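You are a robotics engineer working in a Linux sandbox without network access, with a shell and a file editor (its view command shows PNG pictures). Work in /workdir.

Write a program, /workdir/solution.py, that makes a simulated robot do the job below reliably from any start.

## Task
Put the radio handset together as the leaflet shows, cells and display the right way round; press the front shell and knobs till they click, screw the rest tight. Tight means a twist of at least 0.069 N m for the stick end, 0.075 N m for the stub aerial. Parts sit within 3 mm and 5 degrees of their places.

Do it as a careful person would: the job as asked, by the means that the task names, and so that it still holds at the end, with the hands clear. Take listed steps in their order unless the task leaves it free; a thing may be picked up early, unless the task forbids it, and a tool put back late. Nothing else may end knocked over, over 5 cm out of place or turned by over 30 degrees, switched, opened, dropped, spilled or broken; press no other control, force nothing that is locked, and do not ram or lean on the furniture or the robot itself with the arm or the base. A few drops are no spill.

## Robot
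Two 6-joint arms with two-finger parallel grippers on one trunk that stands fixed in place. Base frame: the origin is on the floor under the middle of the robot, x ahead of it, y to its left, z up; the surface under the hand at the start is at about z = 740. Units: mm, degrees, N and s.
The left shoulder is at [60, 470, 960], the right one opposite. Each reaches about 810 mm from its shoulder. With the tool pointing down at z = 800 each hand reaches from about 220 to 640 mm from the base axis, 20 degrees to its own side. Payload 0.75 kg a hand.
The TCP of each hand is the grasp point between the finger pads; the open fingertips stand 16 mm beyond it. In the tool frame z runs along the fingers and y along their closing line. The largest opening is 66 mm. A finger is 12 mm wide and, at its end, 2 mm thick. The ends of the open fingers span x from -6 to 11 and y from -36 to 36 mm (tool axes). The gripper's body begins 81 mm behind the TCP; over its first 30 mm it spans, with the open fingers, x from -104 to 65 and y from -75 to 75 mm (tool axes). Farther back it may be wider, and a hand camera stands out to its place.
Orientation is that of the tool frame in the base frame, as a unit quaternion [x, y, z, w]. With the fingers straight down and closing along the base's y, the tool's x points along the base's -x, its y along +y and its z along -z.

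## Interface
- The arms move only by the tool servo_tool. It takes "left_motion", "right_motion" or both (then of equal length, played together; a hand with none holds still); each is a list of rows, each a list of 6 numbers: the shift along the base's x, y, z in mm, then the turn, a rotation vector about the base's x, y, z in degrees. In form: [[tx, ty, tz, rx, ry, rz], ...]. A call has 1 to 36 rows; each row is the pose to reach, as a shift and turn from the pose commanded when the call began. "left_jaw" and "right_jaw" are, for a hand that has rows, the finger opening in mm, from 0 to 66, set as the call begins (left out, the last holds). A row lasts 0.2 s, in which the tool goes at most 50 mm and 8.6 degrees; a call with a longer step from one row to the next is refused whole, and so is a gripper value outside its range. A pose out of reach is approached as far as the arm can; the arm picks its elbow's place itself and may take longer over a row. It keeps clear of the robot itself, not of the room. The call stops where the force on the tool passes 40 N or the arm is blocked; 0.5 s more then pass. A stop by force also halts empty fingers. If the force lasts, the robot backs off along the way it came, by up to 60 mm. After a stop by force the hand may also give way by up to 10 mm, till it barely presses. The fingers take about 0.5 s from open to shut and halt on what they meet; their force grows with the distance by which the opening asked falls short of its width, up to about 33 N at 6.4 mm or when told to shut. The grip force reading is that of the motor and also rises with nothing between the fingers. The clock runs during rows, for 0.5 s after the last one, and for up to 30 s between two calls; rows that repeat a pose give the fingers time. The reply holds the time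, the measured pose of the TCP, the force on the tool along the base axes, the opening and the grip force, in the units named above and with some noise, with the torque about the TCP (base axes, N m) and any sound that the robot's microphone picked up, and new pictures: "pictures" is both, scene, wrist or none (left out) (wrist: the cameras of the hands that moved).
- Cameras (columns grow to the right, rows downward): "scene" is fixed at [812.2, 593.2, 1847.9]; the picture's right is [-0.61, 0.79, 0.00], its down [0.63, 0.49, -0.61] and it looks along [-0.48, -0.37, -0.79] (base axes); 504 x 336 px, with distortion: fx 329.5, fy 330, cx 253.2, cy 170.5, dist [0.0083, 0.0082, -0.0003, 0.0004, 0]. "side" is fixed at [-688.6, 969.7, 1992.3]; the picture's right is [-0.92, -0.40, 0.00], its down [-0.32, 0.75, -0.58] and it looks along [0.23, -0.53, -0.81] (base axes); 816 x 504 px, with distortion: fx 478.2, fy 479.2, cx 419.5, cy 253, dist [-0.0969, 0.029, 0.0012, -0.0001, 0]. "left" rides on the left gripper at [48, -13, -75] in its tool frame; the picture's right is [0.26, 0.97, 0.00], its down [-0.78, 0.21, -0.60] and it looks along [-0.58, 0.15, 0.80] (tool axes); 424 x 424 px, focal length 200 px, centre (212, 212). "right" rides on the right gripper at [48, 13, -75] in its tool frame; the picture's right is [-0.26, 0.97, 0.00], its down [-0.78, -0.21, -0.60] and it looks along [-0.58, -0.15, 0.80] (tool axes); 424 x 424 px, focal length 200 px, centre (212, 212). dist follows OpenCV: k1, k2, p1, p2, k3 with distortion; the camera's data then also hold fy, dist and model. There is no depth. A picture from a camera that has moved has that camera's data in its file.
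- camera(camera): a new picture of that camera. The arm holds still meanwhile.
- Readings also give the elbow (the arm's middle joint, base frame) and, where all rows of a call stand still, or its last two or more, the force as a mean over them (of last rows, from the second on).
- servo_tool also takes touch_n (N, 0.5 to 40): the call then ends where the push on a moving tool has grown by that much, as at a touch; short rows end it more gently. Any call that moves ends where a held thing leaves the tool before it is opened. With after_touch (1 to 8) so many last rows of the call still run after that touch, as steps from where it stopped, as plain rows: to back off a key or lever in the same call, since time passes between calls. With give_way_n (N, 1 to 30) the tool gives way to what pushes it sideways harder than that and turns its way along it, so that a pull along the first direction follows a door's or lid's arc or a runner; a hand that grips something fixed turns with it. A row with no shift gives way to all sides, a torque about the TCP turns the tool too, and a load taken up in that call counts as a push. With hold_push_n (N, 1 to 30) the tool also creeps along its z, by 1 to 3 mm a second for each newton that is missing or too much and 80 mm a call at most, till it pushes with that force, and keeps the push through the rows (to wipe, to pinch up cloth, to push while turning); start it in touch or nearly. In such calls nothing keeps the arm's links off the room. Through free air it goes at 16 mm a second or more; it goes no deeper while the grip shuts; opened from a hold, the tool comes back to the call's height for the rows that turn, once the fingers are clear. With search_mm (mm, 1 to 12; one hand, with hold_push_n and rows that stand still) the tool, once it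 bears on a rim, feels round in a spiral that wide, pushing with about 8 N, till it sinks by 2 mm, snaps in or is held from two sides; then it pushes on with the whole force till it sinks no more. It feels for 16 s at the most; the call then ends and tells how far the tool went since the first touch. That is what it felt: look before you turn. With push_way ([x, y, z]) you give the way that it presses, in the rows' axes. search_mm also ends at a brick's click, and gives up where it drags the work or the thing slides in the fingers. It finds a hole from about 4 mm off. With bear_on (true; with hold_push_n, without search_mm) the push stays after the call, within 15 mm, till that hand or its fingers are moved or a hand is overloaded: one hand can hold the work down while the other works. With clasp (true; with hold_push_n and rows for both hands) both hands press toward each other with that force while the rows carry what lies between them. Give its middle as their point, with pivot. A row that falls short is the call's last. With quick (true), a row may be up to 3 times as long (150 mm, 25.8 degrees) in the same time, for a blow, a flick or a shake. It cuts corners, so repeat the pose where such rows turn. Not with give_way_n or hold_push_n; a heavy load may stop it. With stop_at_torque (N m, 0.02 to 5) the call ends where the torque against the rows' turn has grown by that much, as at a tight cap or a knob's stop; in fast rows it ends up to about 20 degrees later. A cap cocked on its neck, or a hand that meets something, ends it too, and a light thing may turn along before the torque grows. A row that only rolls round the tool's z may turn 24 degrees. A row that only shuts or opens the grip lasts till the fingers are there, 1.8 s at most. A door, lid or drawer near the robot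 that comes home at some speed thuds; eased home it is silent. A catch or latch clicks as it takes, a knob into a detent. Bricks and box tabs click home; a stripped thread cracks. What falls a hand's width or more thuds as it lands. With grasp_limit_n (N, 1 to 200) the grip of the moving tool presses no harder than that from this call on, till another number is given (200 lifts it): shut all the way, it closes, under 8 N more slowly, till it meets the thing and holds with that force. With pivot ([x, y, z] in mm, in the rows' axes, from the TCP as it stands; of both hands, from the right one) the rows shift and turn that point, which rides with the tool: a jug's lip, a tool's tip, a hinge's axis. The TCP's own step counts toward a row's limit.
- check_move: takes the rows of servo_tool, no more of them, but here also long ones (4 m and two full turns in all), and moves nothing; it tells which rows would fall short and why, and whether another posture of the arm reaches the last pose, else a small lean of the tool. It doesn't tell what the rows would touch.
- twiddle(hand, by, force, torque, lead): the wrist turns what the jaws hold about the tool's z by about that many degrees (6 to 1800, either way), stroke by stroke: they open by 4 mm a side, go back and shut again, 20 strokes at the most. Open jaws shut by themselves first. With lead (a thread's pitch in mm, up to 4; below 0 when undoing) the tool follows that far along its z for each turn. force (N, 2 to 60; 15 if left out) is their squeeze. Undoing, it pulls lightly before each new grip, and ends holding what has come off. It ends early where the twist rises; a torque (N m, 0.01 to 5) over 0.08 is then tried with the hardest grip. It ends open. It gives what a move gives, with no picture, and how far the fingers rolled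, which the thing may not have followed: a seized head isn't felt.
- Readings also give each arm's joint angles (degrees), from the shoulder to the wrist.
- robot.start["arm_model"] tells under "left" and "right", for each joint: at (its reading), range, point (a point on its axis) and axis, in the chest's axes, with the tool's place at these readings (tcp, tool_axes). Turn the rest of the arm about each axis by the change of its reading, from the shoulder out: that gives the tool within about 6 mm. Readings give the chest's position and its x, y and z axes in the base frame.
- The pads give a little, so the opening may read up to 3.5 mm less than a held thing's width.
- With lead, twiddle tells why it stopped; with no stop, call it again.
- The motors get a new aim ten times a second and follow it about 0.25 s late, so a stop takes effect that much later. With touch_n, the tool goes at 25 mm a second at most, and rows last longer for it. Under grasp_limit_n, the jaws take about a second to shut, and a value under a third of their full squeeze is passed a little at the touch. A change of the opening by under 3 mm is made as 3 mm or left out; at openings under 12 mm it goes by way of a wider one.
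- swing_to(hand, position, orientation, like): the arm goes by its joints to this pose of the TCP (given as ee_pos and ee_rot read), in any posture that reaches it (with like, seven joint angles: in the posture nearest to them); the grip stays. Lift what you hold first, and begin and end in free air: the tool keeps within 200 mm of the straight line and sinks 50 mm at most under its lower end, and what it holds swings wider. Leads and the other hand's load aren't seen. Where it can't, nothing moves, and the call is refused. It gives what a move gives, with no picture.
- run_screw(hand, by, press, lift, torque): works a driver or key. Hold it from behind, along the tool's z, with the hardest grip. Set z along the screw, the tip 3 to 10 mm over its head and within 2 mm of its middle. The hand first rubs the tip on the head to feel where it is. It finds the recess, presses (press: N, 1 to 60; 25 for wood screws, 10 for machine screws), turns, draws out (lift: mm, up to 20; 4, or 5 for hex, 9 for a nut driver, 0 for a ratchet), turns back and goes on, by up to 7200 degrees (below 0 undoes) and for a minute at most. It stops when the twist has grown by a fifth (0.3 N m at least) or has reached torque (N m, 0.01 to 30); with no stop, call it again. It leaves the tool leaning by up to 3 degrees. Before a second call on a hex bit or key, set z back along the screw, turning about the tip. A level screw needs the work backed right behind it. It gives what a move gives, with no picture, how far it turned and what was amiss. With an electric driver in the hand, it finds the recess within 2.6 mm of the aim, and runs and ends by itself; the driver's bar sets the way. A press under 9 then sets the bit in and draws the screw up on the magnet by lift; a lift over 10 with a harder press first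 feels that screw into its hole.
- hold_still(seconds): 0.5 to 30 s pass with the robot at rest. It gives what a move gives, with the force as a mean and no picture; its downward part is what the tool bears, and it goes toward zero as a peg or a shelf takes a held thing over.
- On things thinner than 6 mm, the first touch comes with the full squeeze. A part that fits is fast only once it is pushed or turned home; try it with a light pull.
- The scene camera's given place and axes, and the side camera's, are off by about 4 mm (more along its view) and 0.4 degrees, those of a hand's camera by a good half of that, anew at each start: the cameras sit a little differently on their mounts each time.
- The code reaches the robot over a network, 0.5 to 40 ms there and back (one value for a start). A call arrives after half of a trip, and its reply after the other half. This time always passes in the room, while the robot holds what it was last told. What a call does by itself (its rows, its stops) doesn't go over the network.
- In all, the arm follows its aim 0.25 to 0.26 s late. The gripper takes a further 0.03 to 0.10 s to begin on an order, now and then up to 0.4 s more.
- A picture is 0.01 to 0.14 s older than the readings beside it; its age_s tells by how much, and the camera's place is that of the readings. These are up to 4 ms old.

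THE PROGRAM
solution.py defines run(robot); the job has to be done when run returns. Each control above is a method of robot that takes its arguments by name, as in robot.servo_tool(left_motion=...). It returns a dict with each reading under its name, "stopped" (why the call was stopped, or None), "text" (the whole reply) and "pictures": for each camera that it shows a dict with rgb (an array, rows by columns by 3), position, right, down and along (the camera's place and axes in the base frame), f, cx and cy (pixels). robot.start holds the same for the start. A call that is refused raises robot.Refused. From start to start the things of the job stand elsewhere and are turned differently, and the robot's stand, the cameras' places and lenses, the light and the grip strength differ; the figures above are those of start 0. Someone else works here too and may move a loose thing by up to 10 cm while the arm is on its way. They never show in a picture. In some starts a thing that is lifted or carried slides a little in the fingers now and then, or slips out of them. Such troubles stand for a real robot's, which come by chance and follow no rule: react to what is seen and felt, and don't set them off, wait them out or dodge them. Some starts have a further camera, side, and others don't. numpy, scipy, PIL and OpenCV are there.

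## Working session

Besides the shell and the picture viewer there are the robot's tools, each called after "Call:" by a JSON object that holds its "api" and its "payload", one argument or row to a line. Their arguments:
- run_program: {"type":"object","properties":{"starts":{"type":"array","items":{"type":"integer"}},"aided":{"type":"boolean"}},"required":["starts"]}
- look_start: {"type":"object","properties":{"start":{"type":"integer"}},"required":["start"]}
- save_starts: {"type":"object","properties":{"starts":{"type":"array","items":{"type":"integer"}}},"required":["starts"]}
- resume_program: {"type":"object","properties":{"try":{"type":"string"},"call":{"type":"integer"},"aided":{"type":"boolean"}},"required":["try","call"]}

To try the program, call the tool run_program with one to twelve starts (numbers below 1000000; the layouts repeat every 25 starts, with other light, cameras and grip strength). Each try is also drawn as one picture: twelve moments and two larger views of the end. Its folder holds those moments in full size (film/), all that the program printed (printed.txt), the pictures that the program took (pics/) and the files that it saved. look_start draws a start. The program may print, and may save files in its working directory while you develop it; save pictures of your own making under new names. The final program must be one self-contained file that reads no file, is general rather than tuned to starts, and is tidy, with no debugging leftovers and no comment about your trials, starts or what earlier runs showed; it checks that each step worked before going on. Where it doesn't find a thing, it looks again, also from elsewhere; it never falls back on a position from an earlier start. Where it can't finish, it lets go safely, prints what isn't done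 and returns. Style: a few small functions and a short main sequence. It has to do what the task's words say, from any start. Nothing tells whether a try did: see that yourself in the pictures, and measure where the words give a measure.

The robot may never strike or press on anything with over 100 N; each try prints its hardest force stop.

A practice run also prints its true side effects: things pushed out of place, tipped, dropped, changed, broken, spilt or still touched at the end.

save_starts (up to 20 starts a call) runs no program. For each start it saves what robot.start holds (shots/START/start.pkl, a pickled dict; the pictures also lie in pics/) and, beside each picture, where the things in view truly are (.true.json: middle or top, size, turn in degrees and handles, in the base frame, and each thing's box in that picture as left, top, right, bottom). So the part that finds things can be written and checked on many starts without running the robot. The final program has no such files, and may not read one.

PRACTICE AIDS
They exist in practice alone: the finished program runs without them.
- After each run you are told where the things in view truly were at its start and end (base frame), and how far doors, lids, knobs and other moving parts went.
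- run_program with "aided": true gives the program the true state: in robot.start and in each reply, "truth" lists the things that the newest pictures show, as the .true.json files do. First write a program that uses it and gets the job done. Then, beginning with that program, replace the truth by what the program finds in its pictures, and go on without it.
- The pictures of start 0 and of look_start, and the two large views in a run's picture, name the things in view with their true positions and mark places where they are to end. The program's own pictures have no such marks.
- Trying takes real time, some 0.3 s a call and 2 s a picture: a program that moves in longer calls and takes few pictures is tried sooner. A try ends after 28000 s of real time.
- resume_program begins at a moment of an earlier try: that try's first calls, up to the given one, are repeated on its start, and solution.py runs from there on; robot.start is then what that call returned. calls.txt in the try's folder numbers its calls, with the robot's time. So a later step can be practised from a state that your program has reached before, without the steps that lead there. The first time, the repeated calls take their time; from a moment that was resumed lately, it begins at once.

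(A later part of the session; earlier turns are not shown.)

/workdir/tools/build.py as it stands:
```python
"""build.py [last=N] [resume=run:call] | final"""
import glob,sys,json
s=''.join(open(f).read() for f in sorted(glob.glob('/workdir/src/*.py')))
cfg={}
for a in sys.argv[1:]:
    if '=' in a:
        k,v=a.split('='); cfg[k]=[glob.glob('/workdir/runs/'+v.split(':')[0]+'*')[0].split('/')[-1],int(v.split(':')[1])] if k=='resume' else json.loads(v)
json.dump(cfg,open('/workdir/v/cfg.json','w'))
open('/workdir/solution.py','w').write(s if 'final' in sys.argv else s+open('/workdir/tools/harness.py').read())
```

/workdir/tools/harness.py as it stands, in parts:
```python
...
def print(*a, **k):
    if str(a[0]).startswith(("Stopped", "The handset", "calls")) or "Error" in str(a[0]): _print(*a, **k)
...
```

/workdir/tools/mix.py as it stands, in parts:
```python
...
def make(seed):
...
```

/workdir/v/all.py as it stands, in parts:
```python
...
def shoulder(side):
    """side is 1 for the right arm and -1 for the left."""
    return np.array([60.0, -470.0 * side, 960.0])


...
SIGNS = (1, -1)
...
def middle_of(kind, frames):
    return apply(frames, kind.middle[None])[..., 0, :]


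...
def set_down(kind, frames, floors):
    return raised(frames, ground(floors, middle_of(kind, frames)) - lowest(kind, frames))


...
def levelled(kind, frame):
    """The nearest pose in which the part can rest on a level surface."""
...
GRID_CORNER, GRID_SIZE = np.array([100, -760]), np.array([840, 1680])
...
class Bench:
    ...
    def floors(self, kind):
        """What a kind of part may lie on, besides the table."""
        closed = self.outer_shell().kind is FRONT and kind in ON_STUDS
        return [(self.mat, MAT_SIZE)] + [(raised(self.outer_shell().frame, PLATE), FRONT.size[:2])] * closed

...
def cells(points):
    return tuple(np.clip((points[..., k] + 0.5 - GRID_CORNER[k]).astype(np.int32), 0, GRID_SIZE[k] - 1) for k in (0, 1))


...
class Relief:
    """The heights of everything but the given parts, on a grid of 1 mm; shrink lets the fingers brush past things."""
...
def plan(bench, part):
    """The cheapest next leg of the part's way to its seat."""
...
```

```bash
cd /workdir && cat > tools/mx3.py <<'E'
from mix import *
import mix
seed=int(sys.argv[1]); b=make(seed)
def work(parts,until):
    while p:=next((p for p in parts if not until(p)),None):
        p.steps+=1
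        if p.steps>4: return p
        L=plan(b,p); p.frame=L.target if L.final else set_down(p.kind,levelled(p.kind,L.target),b.floors(p.kind)); p.seated=p.fast=L.final
done=lambda p:p.seated
work([b.shell],done); work(b.parts,at_hand); p=work(b.parts,done)
r=Relief(b,p); h=r.heights; im=cv2.applyColorMap(np.uint8(np.clip((h-735)*2.5,0,255)),cv2.COLORMAP_TURBO)
im[r.room>40]=255
for s in SIGNS:
    c=shoulder(s)[:2]-GRID_CORNER
    for R in (720,): cv2.circle(im,(int(c[1]),int(c[0])),R,(0,0,255),1)
c=cells(middle_of(p.kind,p.frame)); cv2.circle(im,(int(c[1]),int(c[0])),35,(255,0,255),2)
cv2.imwrite('/workdir/v/b.png',im[200:780,200:1400])
print(p.kind.name,p.kind.size,[(q.kind.name,q.frame[:3,3].round()) for q in b.parts if not q.seated])
E
cd tools && python mx3.py 210
```

```text
red gimbal [49.  49.  24.6] [('red gimbal', array([ 453., -220.,  754.])), ('blue gimbal', array([533., -80., 754.])), ('front shell', array([601., 108., 754.])), ('knob', array([ 429., -465.,  754.])), ('knob', array([ 486., -372.,  754.])), ('stick end', array([461., -29., 761.])), ('stick end', array([ 398., -488.,  747.])), ('aerial', array([ 598., -410.,  754.]))]
```

View /workdir/v/b.png

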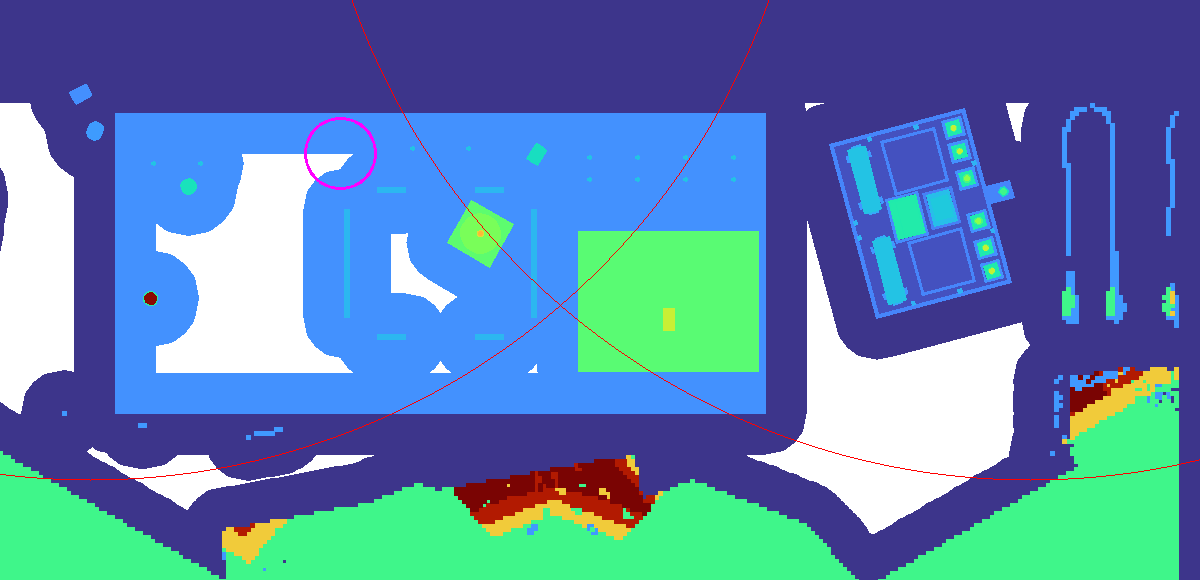

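```bash
cd /workdir && timeout 560 python tools/mix.py "range(100,140)"; mkdir -p v/src042 && cp src/*.py v/src042/
```

```text
25
100 mat [558.  29.] legs 32 13s blue gimbal l49/50(39) l0/0(3)
101 mat [459.  78.] legs 32 17s stick end l15/15(22) l35/36(14) l30/41(15) l0/0(0)
102 mat [509.  31.] legs 33 15s 
103 mat [509.  28.] legs 33 16s 
104 mat [ 512. -121.] legs 33 15s 
105 mat [458. -20.] legs 31 16s 
106 mat [ 454. -121.] legs 34 16s 
107 mat [563. -69.] legs 34 15s blue gimbal r40/40(39) l30/30(24) l0/0(3)
108 mat [514. -70.] legs 31 15s blue gimbal r53/55(42) l0/0(3)
109 mat [508. -70.] legs 34 17s 
110 mat [ 563. -120.] legs 34 15s 
111 mat [506.  33.] legs 32 16s 
112 mat [461.  29.] legs 33 16s 
113 mat [466. -20.] legs 35 17s 
114 mat [514. -72.] legs 32 15s 
115 mat [ 516. -120.] legs 36 17s red gimbal r4/5(40) l55/55(33) l0/0(3) | blue gimbal r43/65(46) l35/35(26) l0/0(3)
116 mat [459.  81.] legs 34 17s 
117 mat [513.  34.] legs 33 17s 
118 mat [458. -20.] legs 33 16s 
119 mat [464. -18.] legs 31 15s 
120 mat [457. -18.] legs 32 17s 
121 mat [565.  80.] legs 37 17s [aside aerial] | [aside red gimbal] | green toggle NOWAY NOWAY r39/55(36) r35/47(20) l0/0(1)
122 mat [507.  79.] legs 32 17s 
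123 mat [461. -20.] legs 35 18s 
124 mat [511.  27.] legs 31 16s 
125 mat [558.  29.] legs 31 14s blue gimbal r47/65(41) l15/15(7)
126 mat [459.  78.] legs 38 19s 
127 mat [509.  31.] legs 34 16s 
128 mat [509.  28.] legs 34 17s 
129 mat [ 512. -121.] legs 35 17s blue gimbal r37/55(43) l30/30(25) l0/0(3)
130 mat [458. -20.] legs 33 17s 
131 mat [ 454. -121.] legs 37 21s 
132 mat [563. -69.] legs 35 16s red gimbal r35/35(39) l30/30(24) l0/0(3)
133 mat [514. -70.] legs 35 18s 
134 mat [508. -70.] legs 37 18s 
135 mat [ 563. -120.] legs 39 17s [aside aerial] | green toggle NOWAY r29/37(48) r35/47(18) l0/0(0) | blue gimbal r40/40(44) l40/40(28) l0/0(3)
136 mat [506.  33.] legs 33 18s 
137 mat [461.  29.] legs 36 20s 
138 mat [466. -20.] legs 32 17s 
139 mat [514. -72.] legs 38 20s 
```

```bash
cd /workdir && cat src/b_models.py src/c_vision.py src/d_calibration.py
```

```text
# ---------------------------------------------------------------- models

# Each colour is one or two boxes in the space of tones: brightness, red over green, green over blue.
COLOURS = dict(any=[((0, 9), (-9, 9), (-9, 9))],
               mat=[((4.2, 5.6), (-0.24, -0.08), (0.08, 0.22))],
               wood=[((4.4, 5.6), (0.12, 0.26), (0.2, 0.36)), ((5.35, 9), (0, 0.2), (0.2, 0.32))],
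               black=[((0, 4.2), (-0.1, 0.15), (-0.04, 0.2)), ((0, 4.6), (-0.03, 0.07), (-0.05, 0.08))],
               grey=[((0, 9), (-0.04, 0.07), (-0.05, 0.08))],
               white=[((4.7, 9), (-0.03, 0.1), (-0.04, 0.13))],
               screen=[((4.8, 9), (-0.07, 0.02), (0.08, 0.22)), ((5.45, 9), (-0.05, 0.02), (0, 0.2))],
               red=[((0, 9), (0.5, 2), (0, 0.33))],
               orange=[((4.6, 9), (0.33, 0.7), (0.22, 0.48))],
               yellow=[((0, 9), (0.05, 0.35), (0.47, 2))],
               green=[((0, 9), (-1, -0.15), (0.33, 0.62))],
               teal=[((0, 4.45), (-1, -0.02), (0, 0.22)), ((0, 5.3), (-1, -0.27), (-0.01, 0.1))],
               sky=[((4.7, 9), (-0.33, -0.17), (-0.16, -0.05))],
               blue=[((0, 5.2), (-1, -0.12), (-1, -0.2))],
               purple=[((0, 9), (0.08, 0.45), (-1, -0.15))],
               lilac=[((0, 9), (-0.02, 0.12), (-0.14, 0.08))])
COLOUR_RANGES = np.array([(boxes[0], boxes[-1]) for boxes in COLOURS.values()], np.float32)
(ANY, GREEN_MAT, WOOD, BLACK, GREY, WHITE, SCREEN, RED, ORANGE, YELLOW, GREEN, TEAL, SKY, BLUE, PURPLE,
 LILAC) = range(len(COLOURS))
SIGNS = (1, -1)
ROUND = 24


def loft(colour, *levels):
    """A solid through rectangles, each given by its x range, y range and height."""
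    return colour, np.array([(x, y, z) for xs, ys, z in levels for x in xs for y in ys])


FINGER = Shape([loft(BLACK, ((-1.6, 8.3), (0, 1.8), 15.8), ((-16, 16.4), (3.9, 19.8), -25)),
                loft(BLACK, ((-16, 16.4), (3.9, 19.8), -25), ((-26, 23), (6, 27), -50)),
                loft(BLACK, ((8, 22), (6, 24), -38), ((8, 29), (7, 24), -48), ((-26, 29), (7, 24), -81))], 3)
FINGERTIP, PAD_MIDDLE, WIDE_OPEN = 15.8, 3.3, 66
GRIPPER_BODY = Shape([box(BLACK, (64, 156), (-120, -78)), box(BLACK, (44, 56), (-110, -70), (48, 0)),
                      box(BLACK, (80, 60), (-135, -89), (-68, 0)), box(BLACK, (80, 90), (-230, -120))], 5)


def finger_poses(tool, opening):
    return [tool @ np.diag([1, sign, 1, 1]) @ pose((0, opening / 2, 0)) for sign in SIGNS]


def frame_walls(size, wall, heights, at=(0, 0), colour=GREY):
    """Four walls round an opening of the given size."""
    size = np.array(size)
    return [box(colour, np.where(axis, wall, size + 2 * wall), heights, at + sign * axis * (size + wall) / 2)
            for axis in np.eye(2) for sign in SIGNS]


FLOOR = 4.0
POCKETS = [((15.2, 15.2), 14, (54, sign * y)) for sign in SIGNS for y in (22, 50, 74)] + \
          [((51.2, 51.2), 12, (8, sign * 52)) for sign in SIGNS] + \
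          [((25.2, 33.2), 11, (22, 0)), ((29.2, 41.2), 13, (-14, 0))]
SHELL_SOLIDS = (
    [box(GREY, (138, 178), (0, FLOOR))] + frame_walls((134, 174), 3, (0, 12))
    + [wall for size, top, at in POCKETS for wall in frame_walls(size, 2, (FLOOR, top), at)]
    + [box(GREY, (9.5, 1.6), (FLOOR, 18), (-45, y)) for y in (-81, -13, 13, 81)]
    + [box(GREY, (2.2, 6), (FLOOR, 15), (x, y)) for x in (-34, -56) for y in (-71, -23, 23, 71)]
    + [box(GREY, (3.5, 4), (FLOOR, 19), (x, sign * y)) for sign in SIGNS
       for x, y in ((65, 35), (-65, 8), (18, 85), (-30, 85))]
    + [box(ANY, (3.2, 12.2), (FLOOR, 4.3), (-45, y)) for y in (-59, -35, 35, 59)]
    + [box(ANY, (12.2, 3.2), (FLOOR, 4.3), (-45, y)) for y in (-59, 35)]
    + [box(GREY, (24.5, 17.5), (0, 12), (82.3, 0)), rod(ANY, 9.2, (12, 27.3), (86, 0), 6),
       rod(ANY, (6, 6, 3.6), (27.3, 34, 35.2), (86, 0), 12)])
NEST = [box(GREY, (5.3, 28), (0, 6), (a * 73.5, b * 49)) for a in SIGNS for b in SIGNS] + \
       [box(GREY, (108, 5.3), (0, 6), (0, sign * 93.5)) for sign in SIGNS]
PINS = [rod(GREY, 4.5, (0, 8), at, 6) for at in [(-115, 28), (-115, -28), (-100, -240), (-100, -287), (35, -290)]
        + list(itertools.product((-84, -106), (149, 197, 245, 293)))]
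MAT_SIZE, TABLE_EDGE = np.array([300, 650]), -200
MAT = Shape([box(GREEN_MAT, MAT_SIZE - 9.4, (-0.05, 0))], 6)
MAT_WITH_SHELL = Shape(MAT.solids + NEST + SHELL_SOLIDS, 5)
UPRIGHT, UPSIDE_DOWN = np.eye(4), about(X, 180)
ON_SIDE = [about(Y, 90) @ about(Z, turn) for turn in (0, 90, 180, 270)]


def by_sides(point, along_x, along_y):
    """A hold: the ways to pinch a point, each with the turn that brings y onto the closing line, and the width."""
    return [(point, 90 * k * Z, width) for k, width in enumerate((along_y, along_x) * 2) if width]


def by_round(height, width):
    return [(height * Z, turn * Z, width) for turn in np.arange(ROUND) * 360 / ROUND]


def by_ends(length):
    return [(length / 2 * Z, 90 * sign * X, length) for sign in SIGNS]


class Kind:
    """A kind of part.

    Its first solid is its body. repeats tells how often a full turn about z brings it onto itself, and rests how it
    can lie. Its first hold is the one by which it goes into its seat.
    """

    def __init__(self, name, solids, repeats, rests, holds, spacing=2.0):
        self.name, self.repeats, self.rests, self.holds = name, repeats, np.array(rests), holds
        self.shape = Shape(solids, spacing)
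        self.colour, corners = solids[0]
        self.middle, self.size = corners.mean(0), np.ptp(corners, axis=0)
        self.body = Shape([solid for solid in solids if solid[0] == self.colour], 1.5 * spacing)
        self.body.sharp[:] = False


def toggle(name, colour):
    solids = [box(colour, (13.5, 13.5), (0, 26.3)), rod(ANY, 6.2, (26.3, 33)),
              rod(colour, (3, 4.9, 2.5), (33, 45.8, 47.3), sides=8)]
    return Kind(name + ' toggle', solids, 4, [UPRIGHT, ON_SIDE[0]], [by_sides(20 * Z, 14, 14), by_ends(47)])


def gimbal(name, colour):
    solids = [box(colour, (49, 49), (0, 24.6)), rod(ANY, 39.7, (24.6, 27), sides=20), rod(GREY, 26.7, (26, 27.2)),
              rod(ANY, 6.6, (27, 42), sides=8), rod(ANY, (3.6, 3.6, 2), (42, 48.5, 49.5), sides=8)]
    return Kind(name + ' gimbal', solids, 4, [UPRIGHT, ON_SIDE[0]], [by_sides(19 * Z, 50, 50), by_round(38, 7)], 3)


BACK = Kind('back shell', SHELL_SOLIDS, 1, [UPRIGHT],
            [by_sides((-68.5, y, z), 3, None) for z in (10, 11, 12, 13) for y in (35, 47, 56)], 3)
RADIO = Kind('radio module', [box(PURPLE, (23.4, 31.6), (0, 17)), box(LILAC, (17.5, 22.3), (17, 19.2))],
             2, [UPRIGHT, UPSIDE_DOWN] + ON_SIDE[:2], [by_sides(z * Z, 24, 32) for z in (14, 9)] + [by_ends(19)])
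CELL = Kind('cell', [rod(SKY, 18, (0, 53)), rod(RED, 18, (53, 65))], ROUND, [ON_SIDE[0], UPRIGHT],
            [by_round(z, 18) for z in (32.5, 15, 50)], 3)
DISPLAY = Kind('display', [box(BLACK, (27.4, 39.2), (0, 26.8)), box(SCREEN, (17.4, 34.2), (26, 27.1), (2.9, 0)),
                           box(ORANGE, (4.6, 34.6), (26, 27.1), (-10.5, 0))],
               1, [UPRIGHT, UPSIDE_DOWN] + ON_SIDE, [by_sides(z * Z, 28, 40) for z in (19, 13)] + [by_ends(27)], 3)
TOGGLES = [toggle('red', RED), toggle('yellow', YELLOW), toggle('green', GREEN), toggle('white', WHITE)]
POT = Kind('potentiometer', [box(TEAL, (13.5, 13.5), (0, 20.4)), box(ANY, (13.5, 13.5), (20.4, 26.1)),
                             box(WHITE, (12.5, 12.5), (26, 26.3)), rod(ANY, 7.5, (26.3, 32.2), sides=12),
                             rod(ANY, (4.9, 4.9, 2.5), (32, 38.3, 39.3), sides=8)],
           4, [UPRIGHT, ON_SIDE[0]], [by_sides(20 * Z, 14, 14), by_ends(39)])
GIMBALS = [gimbal('red', RED), gimbal('blue', BLUE)]
PLATE = 24.0
FRONT = Kind('front shell', [box(WHITE, (140, 180), (0, PLATE)), box(ANY, (22, 11.5), (PLATE, 38.3), (18, 0)),
                             box(ANY, (25, 36.5), (PLATE - 1, PLATE + 0.1), (-14, 0))]
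             + [rod(ANY, width, (PLATE - 1, PLATE + 0.1), (x, sign * y), sides) for sign in SIGNS
                for width, x, y, sides in ((42, 8, 52, 24), (9, 54, 22, 8), (9, 54, 50, 8), (9, 54, 74, 8))],
             1, [UPRIGHT], [by_sides((18, 0, z), 22, 12) for z in (31, 34)], 4)
KNOB = Kind('knob', [rod(BLACK, 15.6, (0, 14)), rod(WHITE, 11.3, (13, 14.3))],
            ROUND, [UPRIGHT, UPSIDE_DOWN, ON_SIDE[0]], [by_round(8, 16), by_ends(14)])
STICK_END = Kind('stick end', [rod(YELLOW, (13.4, 13.4, 11.9), (0, 16.8, 17.8)), rod(ANY, 4.5, (-0.1, 1), sides=8)],
                 ROUND, [UPRIGHT, UPSIDE_DOWN, ON_SIDE[0]], [by_round(9.5, 14), by_ends(18)], 1.5)
AERIAL = Kind('aerial', [rod(BLACK, (11.6, 8.3, 5), (18, 79.6, 81.2)), rod(BLACK, 14.4, (0, 18))],
              ROUND, [UPRIGHT, ON_SIDE[0] @ about(Y, 2)], [by_round(13, 15), by_round(35, 11)], 3)
# ---------------------------------------------------------------- pictures

FOCAL, CENTRE, FINGER_ROW = 200.4, 211.5, 135
HAND_SHADE = 0.8
MAT_COLOUR = np.array([124, 148, 124])


def tones(rgb):
    """Brightness and two colour differences, on a logarithmic scale."""
    logs = np.log(np.asarray(rgb, np.float32) + 20)
    return logs @ np.array([[1 / 3, 1, 0], [1 / 3, -1, 1], [1 / 3, 0, -1]], np.float32)


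def likeness(colours, tone, shade=0):
    """How well each tone fits its colour, from 0 to 1, where shade may have taken so much of its brightness."""
    distances = []
    for ranges in (COLOUR_RANGES[colours, 0], COLOUR_RANGES[colours, 1]):
        low, high = ranges[..., 0] - np.float32((shade, shade / 20, shade / 20)), ranges[..., 1]
        beyond = np.maximum(0, np.maximum(low - tone, tone - high)) * np.float32((5, 20, 20))
        distances.append(dot(beyond, beyond))
    return np.exp(-0.5 * np.minimum(*distances))


class View:
    """A hand-camera picture with the arm's state at the time."""

    def __init__(self, arm, rgb, shade=0):
        self.arm, self.joints, self.opening, self.rgb, self.shade = arm, arm.joints, arm.opening, rgb, shade
        self.develop()

    def develop(self):
        self.tones = tones(cv2.GaussianBlur(self.rgb.astype(np.float32), (0, 0), 0.7) * self.arm.white_balance)
        self.locate()

    def locate(self):
        self.tool = self.arm.true_pose(self.joints)
        self.camera = self.tool @ self.arm.mount()

    def pixels(self, points):
        local = (points - self.camera[:3, 3]) @ self.camera[:3, :3]
        depth = np.maximum(local[..., 2], 1e-3)
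        return local[..., :2] / depth[..., None] * FOCAL + CENTRE, depth

    def sample(self, pixels):
        flat = np.resize(pixels.astype(np.float32), (pixels.size // 2048 + 1, 1024, 2))
        values = cv2.remap(self.tones, flat, None, cv2.INTER_LINEAR, borderMode=cv2.BORDER_REPLICATE)
        return values.reshape(-1, 3)[:pixels.size // 2].reshape(pixels.shape[:-1] + (3,))

    def shows(self, points, others=(), margin=1.0):
        """Whether each point is in the picture, not behind a finger or one of the other (shape, pose)."""
        pixels, _ = self.pixels(points)
        seen = (abs(pixels - CENTRE) < CENTRE - 4).all(-1)
        fingers = [(FINGER, frame, margin, FINGER_ROW) for frame in finger_poses(self.tool, self.opening)]
        for shape, frame, grown, row in fingers + [(shape, frame, -0.25, 0) for shape, frame in others]:
            back, test = inv(frame), seen & (pixels[..., 1] > row)
            seen[test] = ~shape.hides(apply(back, self.camera[None, :3, 3]), apply(back, points[test]), grown)
        return seen


def outline(view, shape, frames, others):
    """The edge points that the view should show of the shape in each of the frames."""
    eyes = apply(inv(frames), view.camera[None, :3, 3])
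    facing = dot(shape.normals, (eyes - shape.points)[:, :, None]) > 0
    border = facing[..., 0] != facing[..., 1]
    which, index = np.nonzero(border | facing[..., 0] & shape.sharp)
    if len(frames) <= 10:
        free = ~shape.hides(eyes[which, 0], shape.points[index])
        which, index = which[free], index[free]
    world = [dot(frames[which, :3, :3], v[index, None]) for v in (shape.points, shape.tangents, shape.middles)]
    lever, tangent, middle = world
    origin = frames[which, :3, 3]
    seen = view.shows(origin + lever, others)
    return [v[seen] for v in (which, index, border[which, index], origin, lever, tangent, middle)]


def match(view, shape, frames, reach, others=()):
    """Compares the shape's edges with the picture's, up to reach pixels away.

    For each frame, gives the normal equations of the nudge that lays them on one another, and a score.
    """
    which, index, border, origin, lever, tangent, middle = outline(view, shape, frames, others)
    pixel, depth = view.pixels(origin + lever)
    along = view.pixels(origin + lever + tangent)[0] - pixel
    across = unit(along[:, ::-1] * (1, -1))
    across *= np.sign(dot(across, pixel - view.pixels(origin + middle)[0]) + 1e-9)[:, None]
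    offsets = np.arange(-round(reach) - 3, round(reach) + 4)
    profile = view.sample(pixel[:, None] + across[:, None] * offsets[:, None])
    contrast = norm((profile[:, 2:] - profile[:, :-2]) * np.float32((1, 1.5, 1.2)))
    before, peak, after = contrast[:, 1:-3], contrast[:, 2:-2], contrast[:, 3:-1]
    found = offsets[3:-3] + np.clip(0.5 * (after - before) / np.maximum(2 * peak - before - after, 1e-6), -1, 1)
    alike = likeness(shape.colours[index, None], profile, view.shade)
    inside, outside = np.maximum(alike[:, 1:-5], alike[:, :-6]), np.minimum(alike[:, 5:-1], alike[:, 6:])
    merit = (peak >= np.maximum(before, after)) * peak ** 2 / (peak ** 2 + 0.07 ** 2)
    apart = 0.8 * ~np.isin(shape.colours[index, None], (ANY, GREY))
    merit *= np.where(border[:, None], inside * (1 - apart * outside), np.maximum(inside, outside))
    merit *= np.exp(-2 * (found / reach) ** 2)
    best = np.arange(len(index)), merit.argmax(1)
    merit, found, length = merit[best], found[best], norm(along)
    normal = np.c_[across * FOCAL, -dot(across, pixel - CENTRE)] / depth[:, None] @ view.camera[:3, :3].T
    rows = np.c_[normal, np.radians(np.cross(lever, normal)), found]
    weighted = rows * np.sqrt(merit * np.minimum(length, 3) / 3)[:, None]
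    ends = np.searchsorted(which, np.arange(len(frames) + 1))
    sums = np.array([weighted[a:b].T @ weighted[a:b] for a, b in zip(ends, ends[1:])])
    main = border & (shape.colours[index] == shape.solids[0][0])
    credit = np.where(main, merit, 0.5 * (merit - 0.3))
    score = np.stack([np.bincount(which, length * v, len(frames)) for v in (credit, main)], -1)
    return sums[:, :6, :6], sums[:, :6, 6], score


def colour_match(view, shape, frames, others=()):
    """For each frame, how many of the shape's patches in sight have their colour, and how many are in sight.

    Upright faces count less, as they take on the colour of the ground.
    """
    points, normals, colours = shape.patches
    eyes = apply(inv(frames), view.camera[None, :3, 3])
    which, index = np.nonzero((dot(normals, unit(eyes - points)) > 0.25) & (colours != ANY))
    if len(frames) <= 10:
        free = ~shape.hides(eyes[which, 0], points[index], -0.05)
        which, index = which[free], index[free]
    world = dot(frames[which, :3, :3], points[index, None]) + frames[which, :3, 3]
    seen = view.shows(world, others)
    alike = likeness(colours[index], view.sample(view.pixels(world)[0]), view.shade)
    weight = seen * (0.6 + dot(frames[which, 2, :3], normals[index]).clip(0))
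    return np.stack([np.bincount(which, weight * v, len(frames)) for v in (alike, 1)], -1)


def quality(views, shape, frames, others=(), reach=2):
    """How well the views show the shape in each frame, by its edges and its colours; about 0 to 1."""
    edges = sum(match(view, shape, frames, reach, others)[2] for view in views)
    colours = sum(colour_match(view, shape, frames, others) for view in views)
    return np.sqrt(edges[:, 0].clip(0) / (edges[:, 1] + 20) * colours[:, 0] / (colours[:, 1] + 3))


def fit(views, shape, frames, slack, reaches, others=()):
    """Refines the frames in all views. slack is how far they may stray: six spreads, or an information matrix."""
    start, prior = frames, np.diag(np.power(slack, -2.0)) if np.ndim(slack) == 1 else slack
    for reach in reaches:
        information, pull, score = map(sum, zip(*(match(view, shape, frames, reach, others) for view in views)))
        trust = min(1, (2 / reach) ** 2)
        pull = pull * trust + dot(prior, step_between(frames, start)[:, None])
        frames = nudged(frames, np.linalg.solve(information * trust + prior, pull[..., None])[..., 0])
    return frames, score, information


def sharpness(view, shape, frame, frames, others=()):
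    """For many frames near one, how much contrast the picture has along the shape's edges, from 0 to 1."""
    _, index, _, origin, lever, tangent, _ = outline(view, shape, frame[None], others)
    if len(index) == 0:
        return np.zeros(len(frames))
    along = view.pixels(origin + lever + tangent)[0] - view.pixels(origin + lever)[0]
    evenly = np.searchsorted(np.cumsum(norm(along)), np.linspace(0, 0.999, 300) * norm(along).sum())
    across = unit(along[evenly, ::-1] * (1, -1))
    pixels = view.pixels(apply(frames, shape.points[index[evenly]]))[0]
    return np.tanh(norm(view.sample(pixels + across) - view.sample(pixels - across)) / 0.4).mean(-1)


# ---------------------------------------------------------------- calibration

def balance_white(arm, views):
    pixels = np.vstack([view.rgb[::4, ::4].reshape(-1, 3) for view in views if view.arm is arm]).astype(float)
    red, green, blue = pixels.T
    mat = np.median(pixels[(green > 1.04 * red) & (green > blue) & (green > 40)], 0)
    arm.white_balance = np.float32(MAT_COLOUR / mat)


def find_mat(views):
    """Where a rectangle of the mat's size covers the most green."""
    grid = np.dstack(np.meshgrid(np.arange(200, 850, 5), np.arange(-600, 600, 5), MAT_TOP, indexing='ij'))[..., :3]
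    votes = np.zeros(grid.shape[:2], np.float32)
    for view in views:
        tone = view.sample(view.pixels(grid)[0])
        votes += view.shows(grid) * (likeness(GREEN_MAT, tone) - likeness(WOOD, tone))
    covered = cv2.boxFilter(np.sign(votes.round()), -1, (128, 58), borderType=cv2.BORDER_CONSTANT)
    return pose(grid.reshape(-1, 3)[covered.argmax()])


def calibrate(arm, views, mat, reaches):
    """Fits the errors of the arm's joints, camera mount and base so that its views show the bench where it is."""
    spreads = np.r_[1, 0.5, 0.5, 3, 1.5, 3, 2, 2, 2, 0.2, 0.2, 0.2, 10, 10, 1.5, 0.35, 0.35, 0.01]
    wobble = np.diag([0.2] * 3 + [0.04] * 3) ** 2
    for reach in reaches:
        information, pull = np.diag(spreads ** -2.0), -arm.errors / spreads ** 2
        probes = arm.errors + np.eye(len(spreads)) * 0.01
        for view in views:
            cameras = arm.true_pose(view.joints, probes) @ arm.mount(probes)
            slopes = step_between(mat, view.camera @ inv(cameras) @ mat) / 0.01
            seen, wanted, _ = match(view, MAT if reach > 3 else MAT_WITH_SHELL, mat[None], reach)
            seen, wanted = (v[0] * min(1, (2 / reach) ** 2) for v in (seen, wanted))
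            weight = slopes @ inv(np.eye(6) + seen @ wobble)
            information += weight @ seen @ slopes.T
            pull += weight @ wanted
        arm.errors = arm.errors + np.linalg.solve(information, pull)
        for view in views:
            view.locate()
```

```bash
cd /workdir && cat src/f_finding.py
```

```text
# ---------------------------------------------------------------- finding parts

FREE, SLIDING = np.array([5, 5, 5, 20, 20, 20]), np.array([5, 5, 0.3, 0.3, 0.3, 20])
QUARTER_TURNS = pose(turn=np.degrees(Rotation.create_group('O').as_rotvec()))
SEEN, CLEAR = 0.45, 0.65


def ground(floors, points, inset=0):
    """The height under each point: the table's, or that of one of the floors, each given as (frame, size)."""
    heights = np.full(points.shape[:-1], TABLE_TOP)
    for frame, size in floors:
        heights[(abs((points - frame[:3, 3]) @ frame[:3, :2]) < size / 2 - inset).all(-1)] = frame[2, 3]
    return heights


def middle_of(kind, frames):
    return apply(frames, kind.middle[None])[..., 0, :]


def centred(kind, turns, point):
    """The frames turned as given, with the middle of the part's body at the point."""
    return shifted(turns, point - middle_of(kind, turns))


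def lowest(kind, frames):
    return apply(frames, kind.shape.corners)[..., 2].min(-1)


def set_down(kind, frames, floors):
    return raised(frames, ground(floors, middle_of(kind, frames)) - lowest(kind, frames))


def alike_poses(kind, frame):
    return frame @ about(Z, np.arange(kind.repeats) * 360 / kind.repeats)


def nearest_alike(kind, frame, other):
    """Of the frames that leave the part looking the same, the one most like the other."""
    poses = frame @ about(Z, np.arange(0, 360, 1 if kind.repeats == ROUND else 360 / kind.repeats))
    return poses[norm(step_between(poses, other)[:, 3:]).argmin()]


def levelled(kind, frame):
    """The nearest pose in which the part can rest on a level surface."""
    up = frame[2, :3]
    downs = alike_poses(kind, kind.rests[:, None])[..., 2, :3].reshape(-1, 3)
    if kind.repeats == ROUND:
        downs = np.c_[np.outer(norm(kind.rests[:, 2, :2]), unit(up[:2])), kind.rests[:, 2, 2]]
    face = frame[:3, :3] @ downs[np.argmax(downs @ up)]
    angle = np.degrees(np.arccos(np.clip(face[2], -1, 1)))
    return centred(kind, about(unit(np.cross(face, Z)), angle) @ frame, middle_of(kind, frame))


def resting_turns(kind):
    """Orientations that cover the ways in which a part may lie about."""
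    step = 15 if kind.size[0] > 100 else 30
    return np.concatenate([about(Z, np.arange(0, 360 / (kind.repeats if abs(rest[2, 2]) > 0.9 else 1), step)) @ rest
                           for rest in kind.rests])


def lookalikes(kind, frame):
    """The other poses in which the part's body would fill much the same space."""
    turns = QUARTER_TURNS[(abs(abs(QUARTER_TURNS[:, :3, :3]) @ kind.size - kind.size) < 2.5).all(1)]
    if kind.repeats > 2:
        turns = np.array([UPRIGHT, UPSIDE_DOWN] + ON_SIDE * bool(np.ptp(kind.size) < 5))
    turned = centred(kind, frame @ turns[np.trace(turns, axis1=1, axis2=2) < 3], middle_of(kind, frame))
    return np.concatenate([turned, frame @ pose(np.outer(SIGNS, Z) * kind.size[2] / 5)])


def nearest_views(kind, views, point, count):
    """The closest views that show all round the point."""
    probes = point + np.vstack([np.eye(3), -np.eye(3)]) * np.minimum(max(kind.size) / 2, (40, 40, 10))
    shares = np.array([view.shows(probes).mean() for view in views])
    order = np.argsort([view.pixels(point)[1] / (share ** 2 + 1e-6) for view, share in zip(views, shares)])
    return [views[i] for i in order[:count] if shares[i] >= 0.5]


def ground_gap(kind, frames, floors):
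    corners = apply(frames, kind.shape.corners)
    return (corners[..., 2] - ground(floors, corners, 3)).min(-1)


def plausibility(kind, frames, floors, others):
    """Less than 1 for each frame in which the part would float, or lie in the ground or in other things."""
    gap, points = ground_gap(kind, frames, floors), apply(frames, kind.shape.patches[0][::3])
    inside = np.zeros(points.shape[:-1], bool)
    for shape, frame in others:
        inside |= shape.distance(apply(inv(frame), points)) < -1
        inside |= shape.distance(apply(inv(frame), middle_of(kind, frames)))[:, None] < -2
    return np.interp(gap, (-10, -2.5, 6, 12), (0.3, 1, 1, 0.7)) * (1 - 2 * inside.mean(-1))


def refined(kind, views, frames, floors, others, reaches):
    """The frames fitted both freely and as resting on the ground, with their qualities."""
    free = fit(views, kind.shape, frames, FREE, reaches, others)[0]
    level = set_down(kind, np.array([levelled(kind, frame) for frame in (free if views[1:] else frames)]), floors)
    frames = np.stack([free, fit(views, kind.shape, level, SLIDING, (4, 3, 2, 2), others)[0]])
    qualities = np.array([quality(views, kind.shape, some, others) * plausibility(kind, some, floors, others)
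                          for some in frames])
    chosen = np.argmax(qualities + [[0], [0.03 + 0.05 / len(views)]], 0), np.arange(len(free))
    return frames[chosen], qualities[chosen]


def best_pose(kind, views, frames, floors, others, reach):
    """The pose that the views show best, near one of the frames or a lookalike of it, with its quality."""
    if len(frames) > 5:
        frames = fit(views, kind.body, frames, FREE, reach * np.array([1, 0.8, 0.6, 0.45]))[0]
        qualities = quality(views, kind.shape, frames, reach=3)
        if qualities.max() < 0.2:
            return frames[0], 0
        frames = frames[np.argsort(-qualities)[:5]]
    frames, qualities = refined(kind, views, frames, floors, others, (reach * 0.7, 4, 3, 2, 2))
    frame, good = frames[qualities.argmax()], qualities.max()
    if good > 0.3:
        frames, qualities = refined(kind, views, lookalikes(kind, frame), floors, others, (reach, 4, 3, 2))
        if qualities.max() > good + (0.045 if kind is KNOB else 0.12) / len(views):
            return frames[qualities.argmax()], qualities.max()
    return frame, good


def snapped(view, shape, frame, point, steps, others):
    """The frame slid over the table and turned about the point to where its edges lie best, in ever finer steps."""
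    moves = lattice(range(-7, 8), range(-7, 8), 0, 0, 0, np.arange(-3, 4) * min(5, 90 / shape.radius))
    for step in steps:
        frames = nudged_about(point, frame, step * moves)
        frame = frames[sharpness(view, shape, frame, frames, others).argmax()]
    return frame


class Votes:
    """How much each spot over a patch of the bench looks like each colour, over all views."""

    def __init__(self, views, low, high, heights=(7, 21, 35, 43, 50)):
        axes = np.arange(low[0], high[0], 4), np.arange(low[1], high[1], 4), TABLE_TOP + np.array(heights)
        self.spots = np.stack(np.meshgrid(*axes, indexing='ij'), -1)
        self.views, self.samples, self.counts = views, [], np.zeros(self.spots.shape[:-1])
        for view in views:
            seen = norm(self.spots - view.camera[:3, 3]) < 420
            seen[seen] = view.shows(self.spots[seen], margin=2)
            self.samples.append((seen, view.sample(view.pixels(self.spots[seen])[0])))
            self.counts += seen
        self.bare = self.share([GREEN_MAT, WOOD])
        covered = np.uint8(self.bare[..., :2].max(-1) < 0.25)
        _, regions, boxes, _ = cv2.connectedComponentsWithStats(covered)
        large = covered * (boxes[regions, 2:4].max(-1) > 28)
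        self.cluttered = self.spots[grown(large, 2) > 0][:, 0, :2]

    def share(self, colours):
        total = np.zeros(self.counts.shape)
        for seen, tone in self.samples:
            total[seen] += np.max([likeness(colour, tone) for colour in colours], 0)
        return total / (self.counts + 0.5)

    def peaks(self, bench, kind, taken, count):
        """The likeliest spots for a kind of part, away from the (shape, pose) already taken."""
        body = self.share([kind.colour]).max(-1, keepdims=True)
        share = self.share(set(kind.shape.colours) - {ANY}) * np.sqrt(body) * (1 - self.bare) ** 2
        width = np.sort(kind.size)[1] / 4
        share = cv2.GaussianBlur(share, (0, 0), width / 4) - 0.7 * cv2.GaussianBlur(share, (0, 0), width * 0.8)
        free = np.ones(share.shape, bool)
        for shape, frame in taken:
            near = norm(self.spots - frame[:3, 3]) < shape.radius + 10
            free[near] &= shape.distance(apply(inv(frame), self.spots[near])) > 5
        sunk = self.spots[..., 2] < ground(bench.floors(kind), self.spots)
        share *= (free & ~sunk & ~bench.clutter[cells(self.spots)]) * np.where((free | sunk).all(-1), 1, 0.3)[..., None]
        for point in bench.doubted:
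            share[norm((self.spots - point)[..., :2]) < 15] *= 0.5
        for _ in range(count):
            spot = self.spots.reshape(-1, 3)[share.argmax()]
            yield spot
            share[norm((self.spots - spot)[..., :2]) < max(kind.size) * 0.7] = -1


def nearby(taken, point, distance):
    return [(shape, frame) for shape, frame in taken if norm(frame[:3, 3] - point) < shape.radius + distance]


def credibility(bench, votes, kind, frame):
    """Less than 1 where a part is unlikely to be: off the table, in clutter, or where a close look has failed."""
    point = middle_of(kind, frame)
    ahead = point[0] - bench.mat[0, 3]
    doubts = sum(norm(point - other) < 15 for other in bench.doubted)
    doubts += 3 * (ahead < TABLE_EDGE or bench.clutter[cells(point)])
    if kind.shape.radius < 100 and not bench.over_handset(point):
        doubts += ahead > -TABLE_EDGE or (norm(votes.cluttered - point[:2]) < 3).any()
    return 0.75 ** doubts


def find(bench, kind, count, votes, taken):
    """The poses of at most so many parts of a kind, the clearest first, with their qualities."""
    found, floors = [], bench.floors(kind)
    for spot in votes.peaks(bench, kind, taken, count + 10):
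        views = nearest_views(kind, votes.views, spot, 6)
        if len(views) >= 2:
            frames = centred(kind, resting_turns(kind), spot)
            frames = set_down(kind, frames, floors) if len(kind.rests) == 1 else frames
            frame, good = best_pose(kind, views, frames, floors, nearby(taken, spot, 60), 6 + max(kind.size) / 6)
            good *= credibility(bench, votes, kind, frame) * (good > SEEN - 0.1)
            twins = [item for item in found if norm(middle_of(kind, item[0]) - middle_of(kind, frame)) < 12]
            if good > max([0] + [other for _, other in twins]):
                found = [item for item in found if not any(item is twin for twin in twins)] + [(frame, good)]
        if sum(good > CLEAR for _, good in found) >= count:
            break
    return sorted(found, key=lambda item: -item[1])[:count]
```

```bash
cd /workdir && python tools/build.py final && cp solution.py v/final042.py && tail -5 solution.py && grep -n "open(\|pickle\|truth\|import " solution.py
```

```text
    except Mishap as mishap:
        print(f'Stopped: {mishap}. Not done:', ', '.join(part.kind.name for part in bench.parts if not is_done(part)))
    for arm in bench.arms:
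        with contextlib.suppress(Mishap):
            park(bench, arm)
5:import collections
6:import contextlib
7:import itertools
9:import cv2
10:import numpy as np
11:from scipy.spatial import ConvexHull
12:from scipy.spatial.transform import Rotation
```

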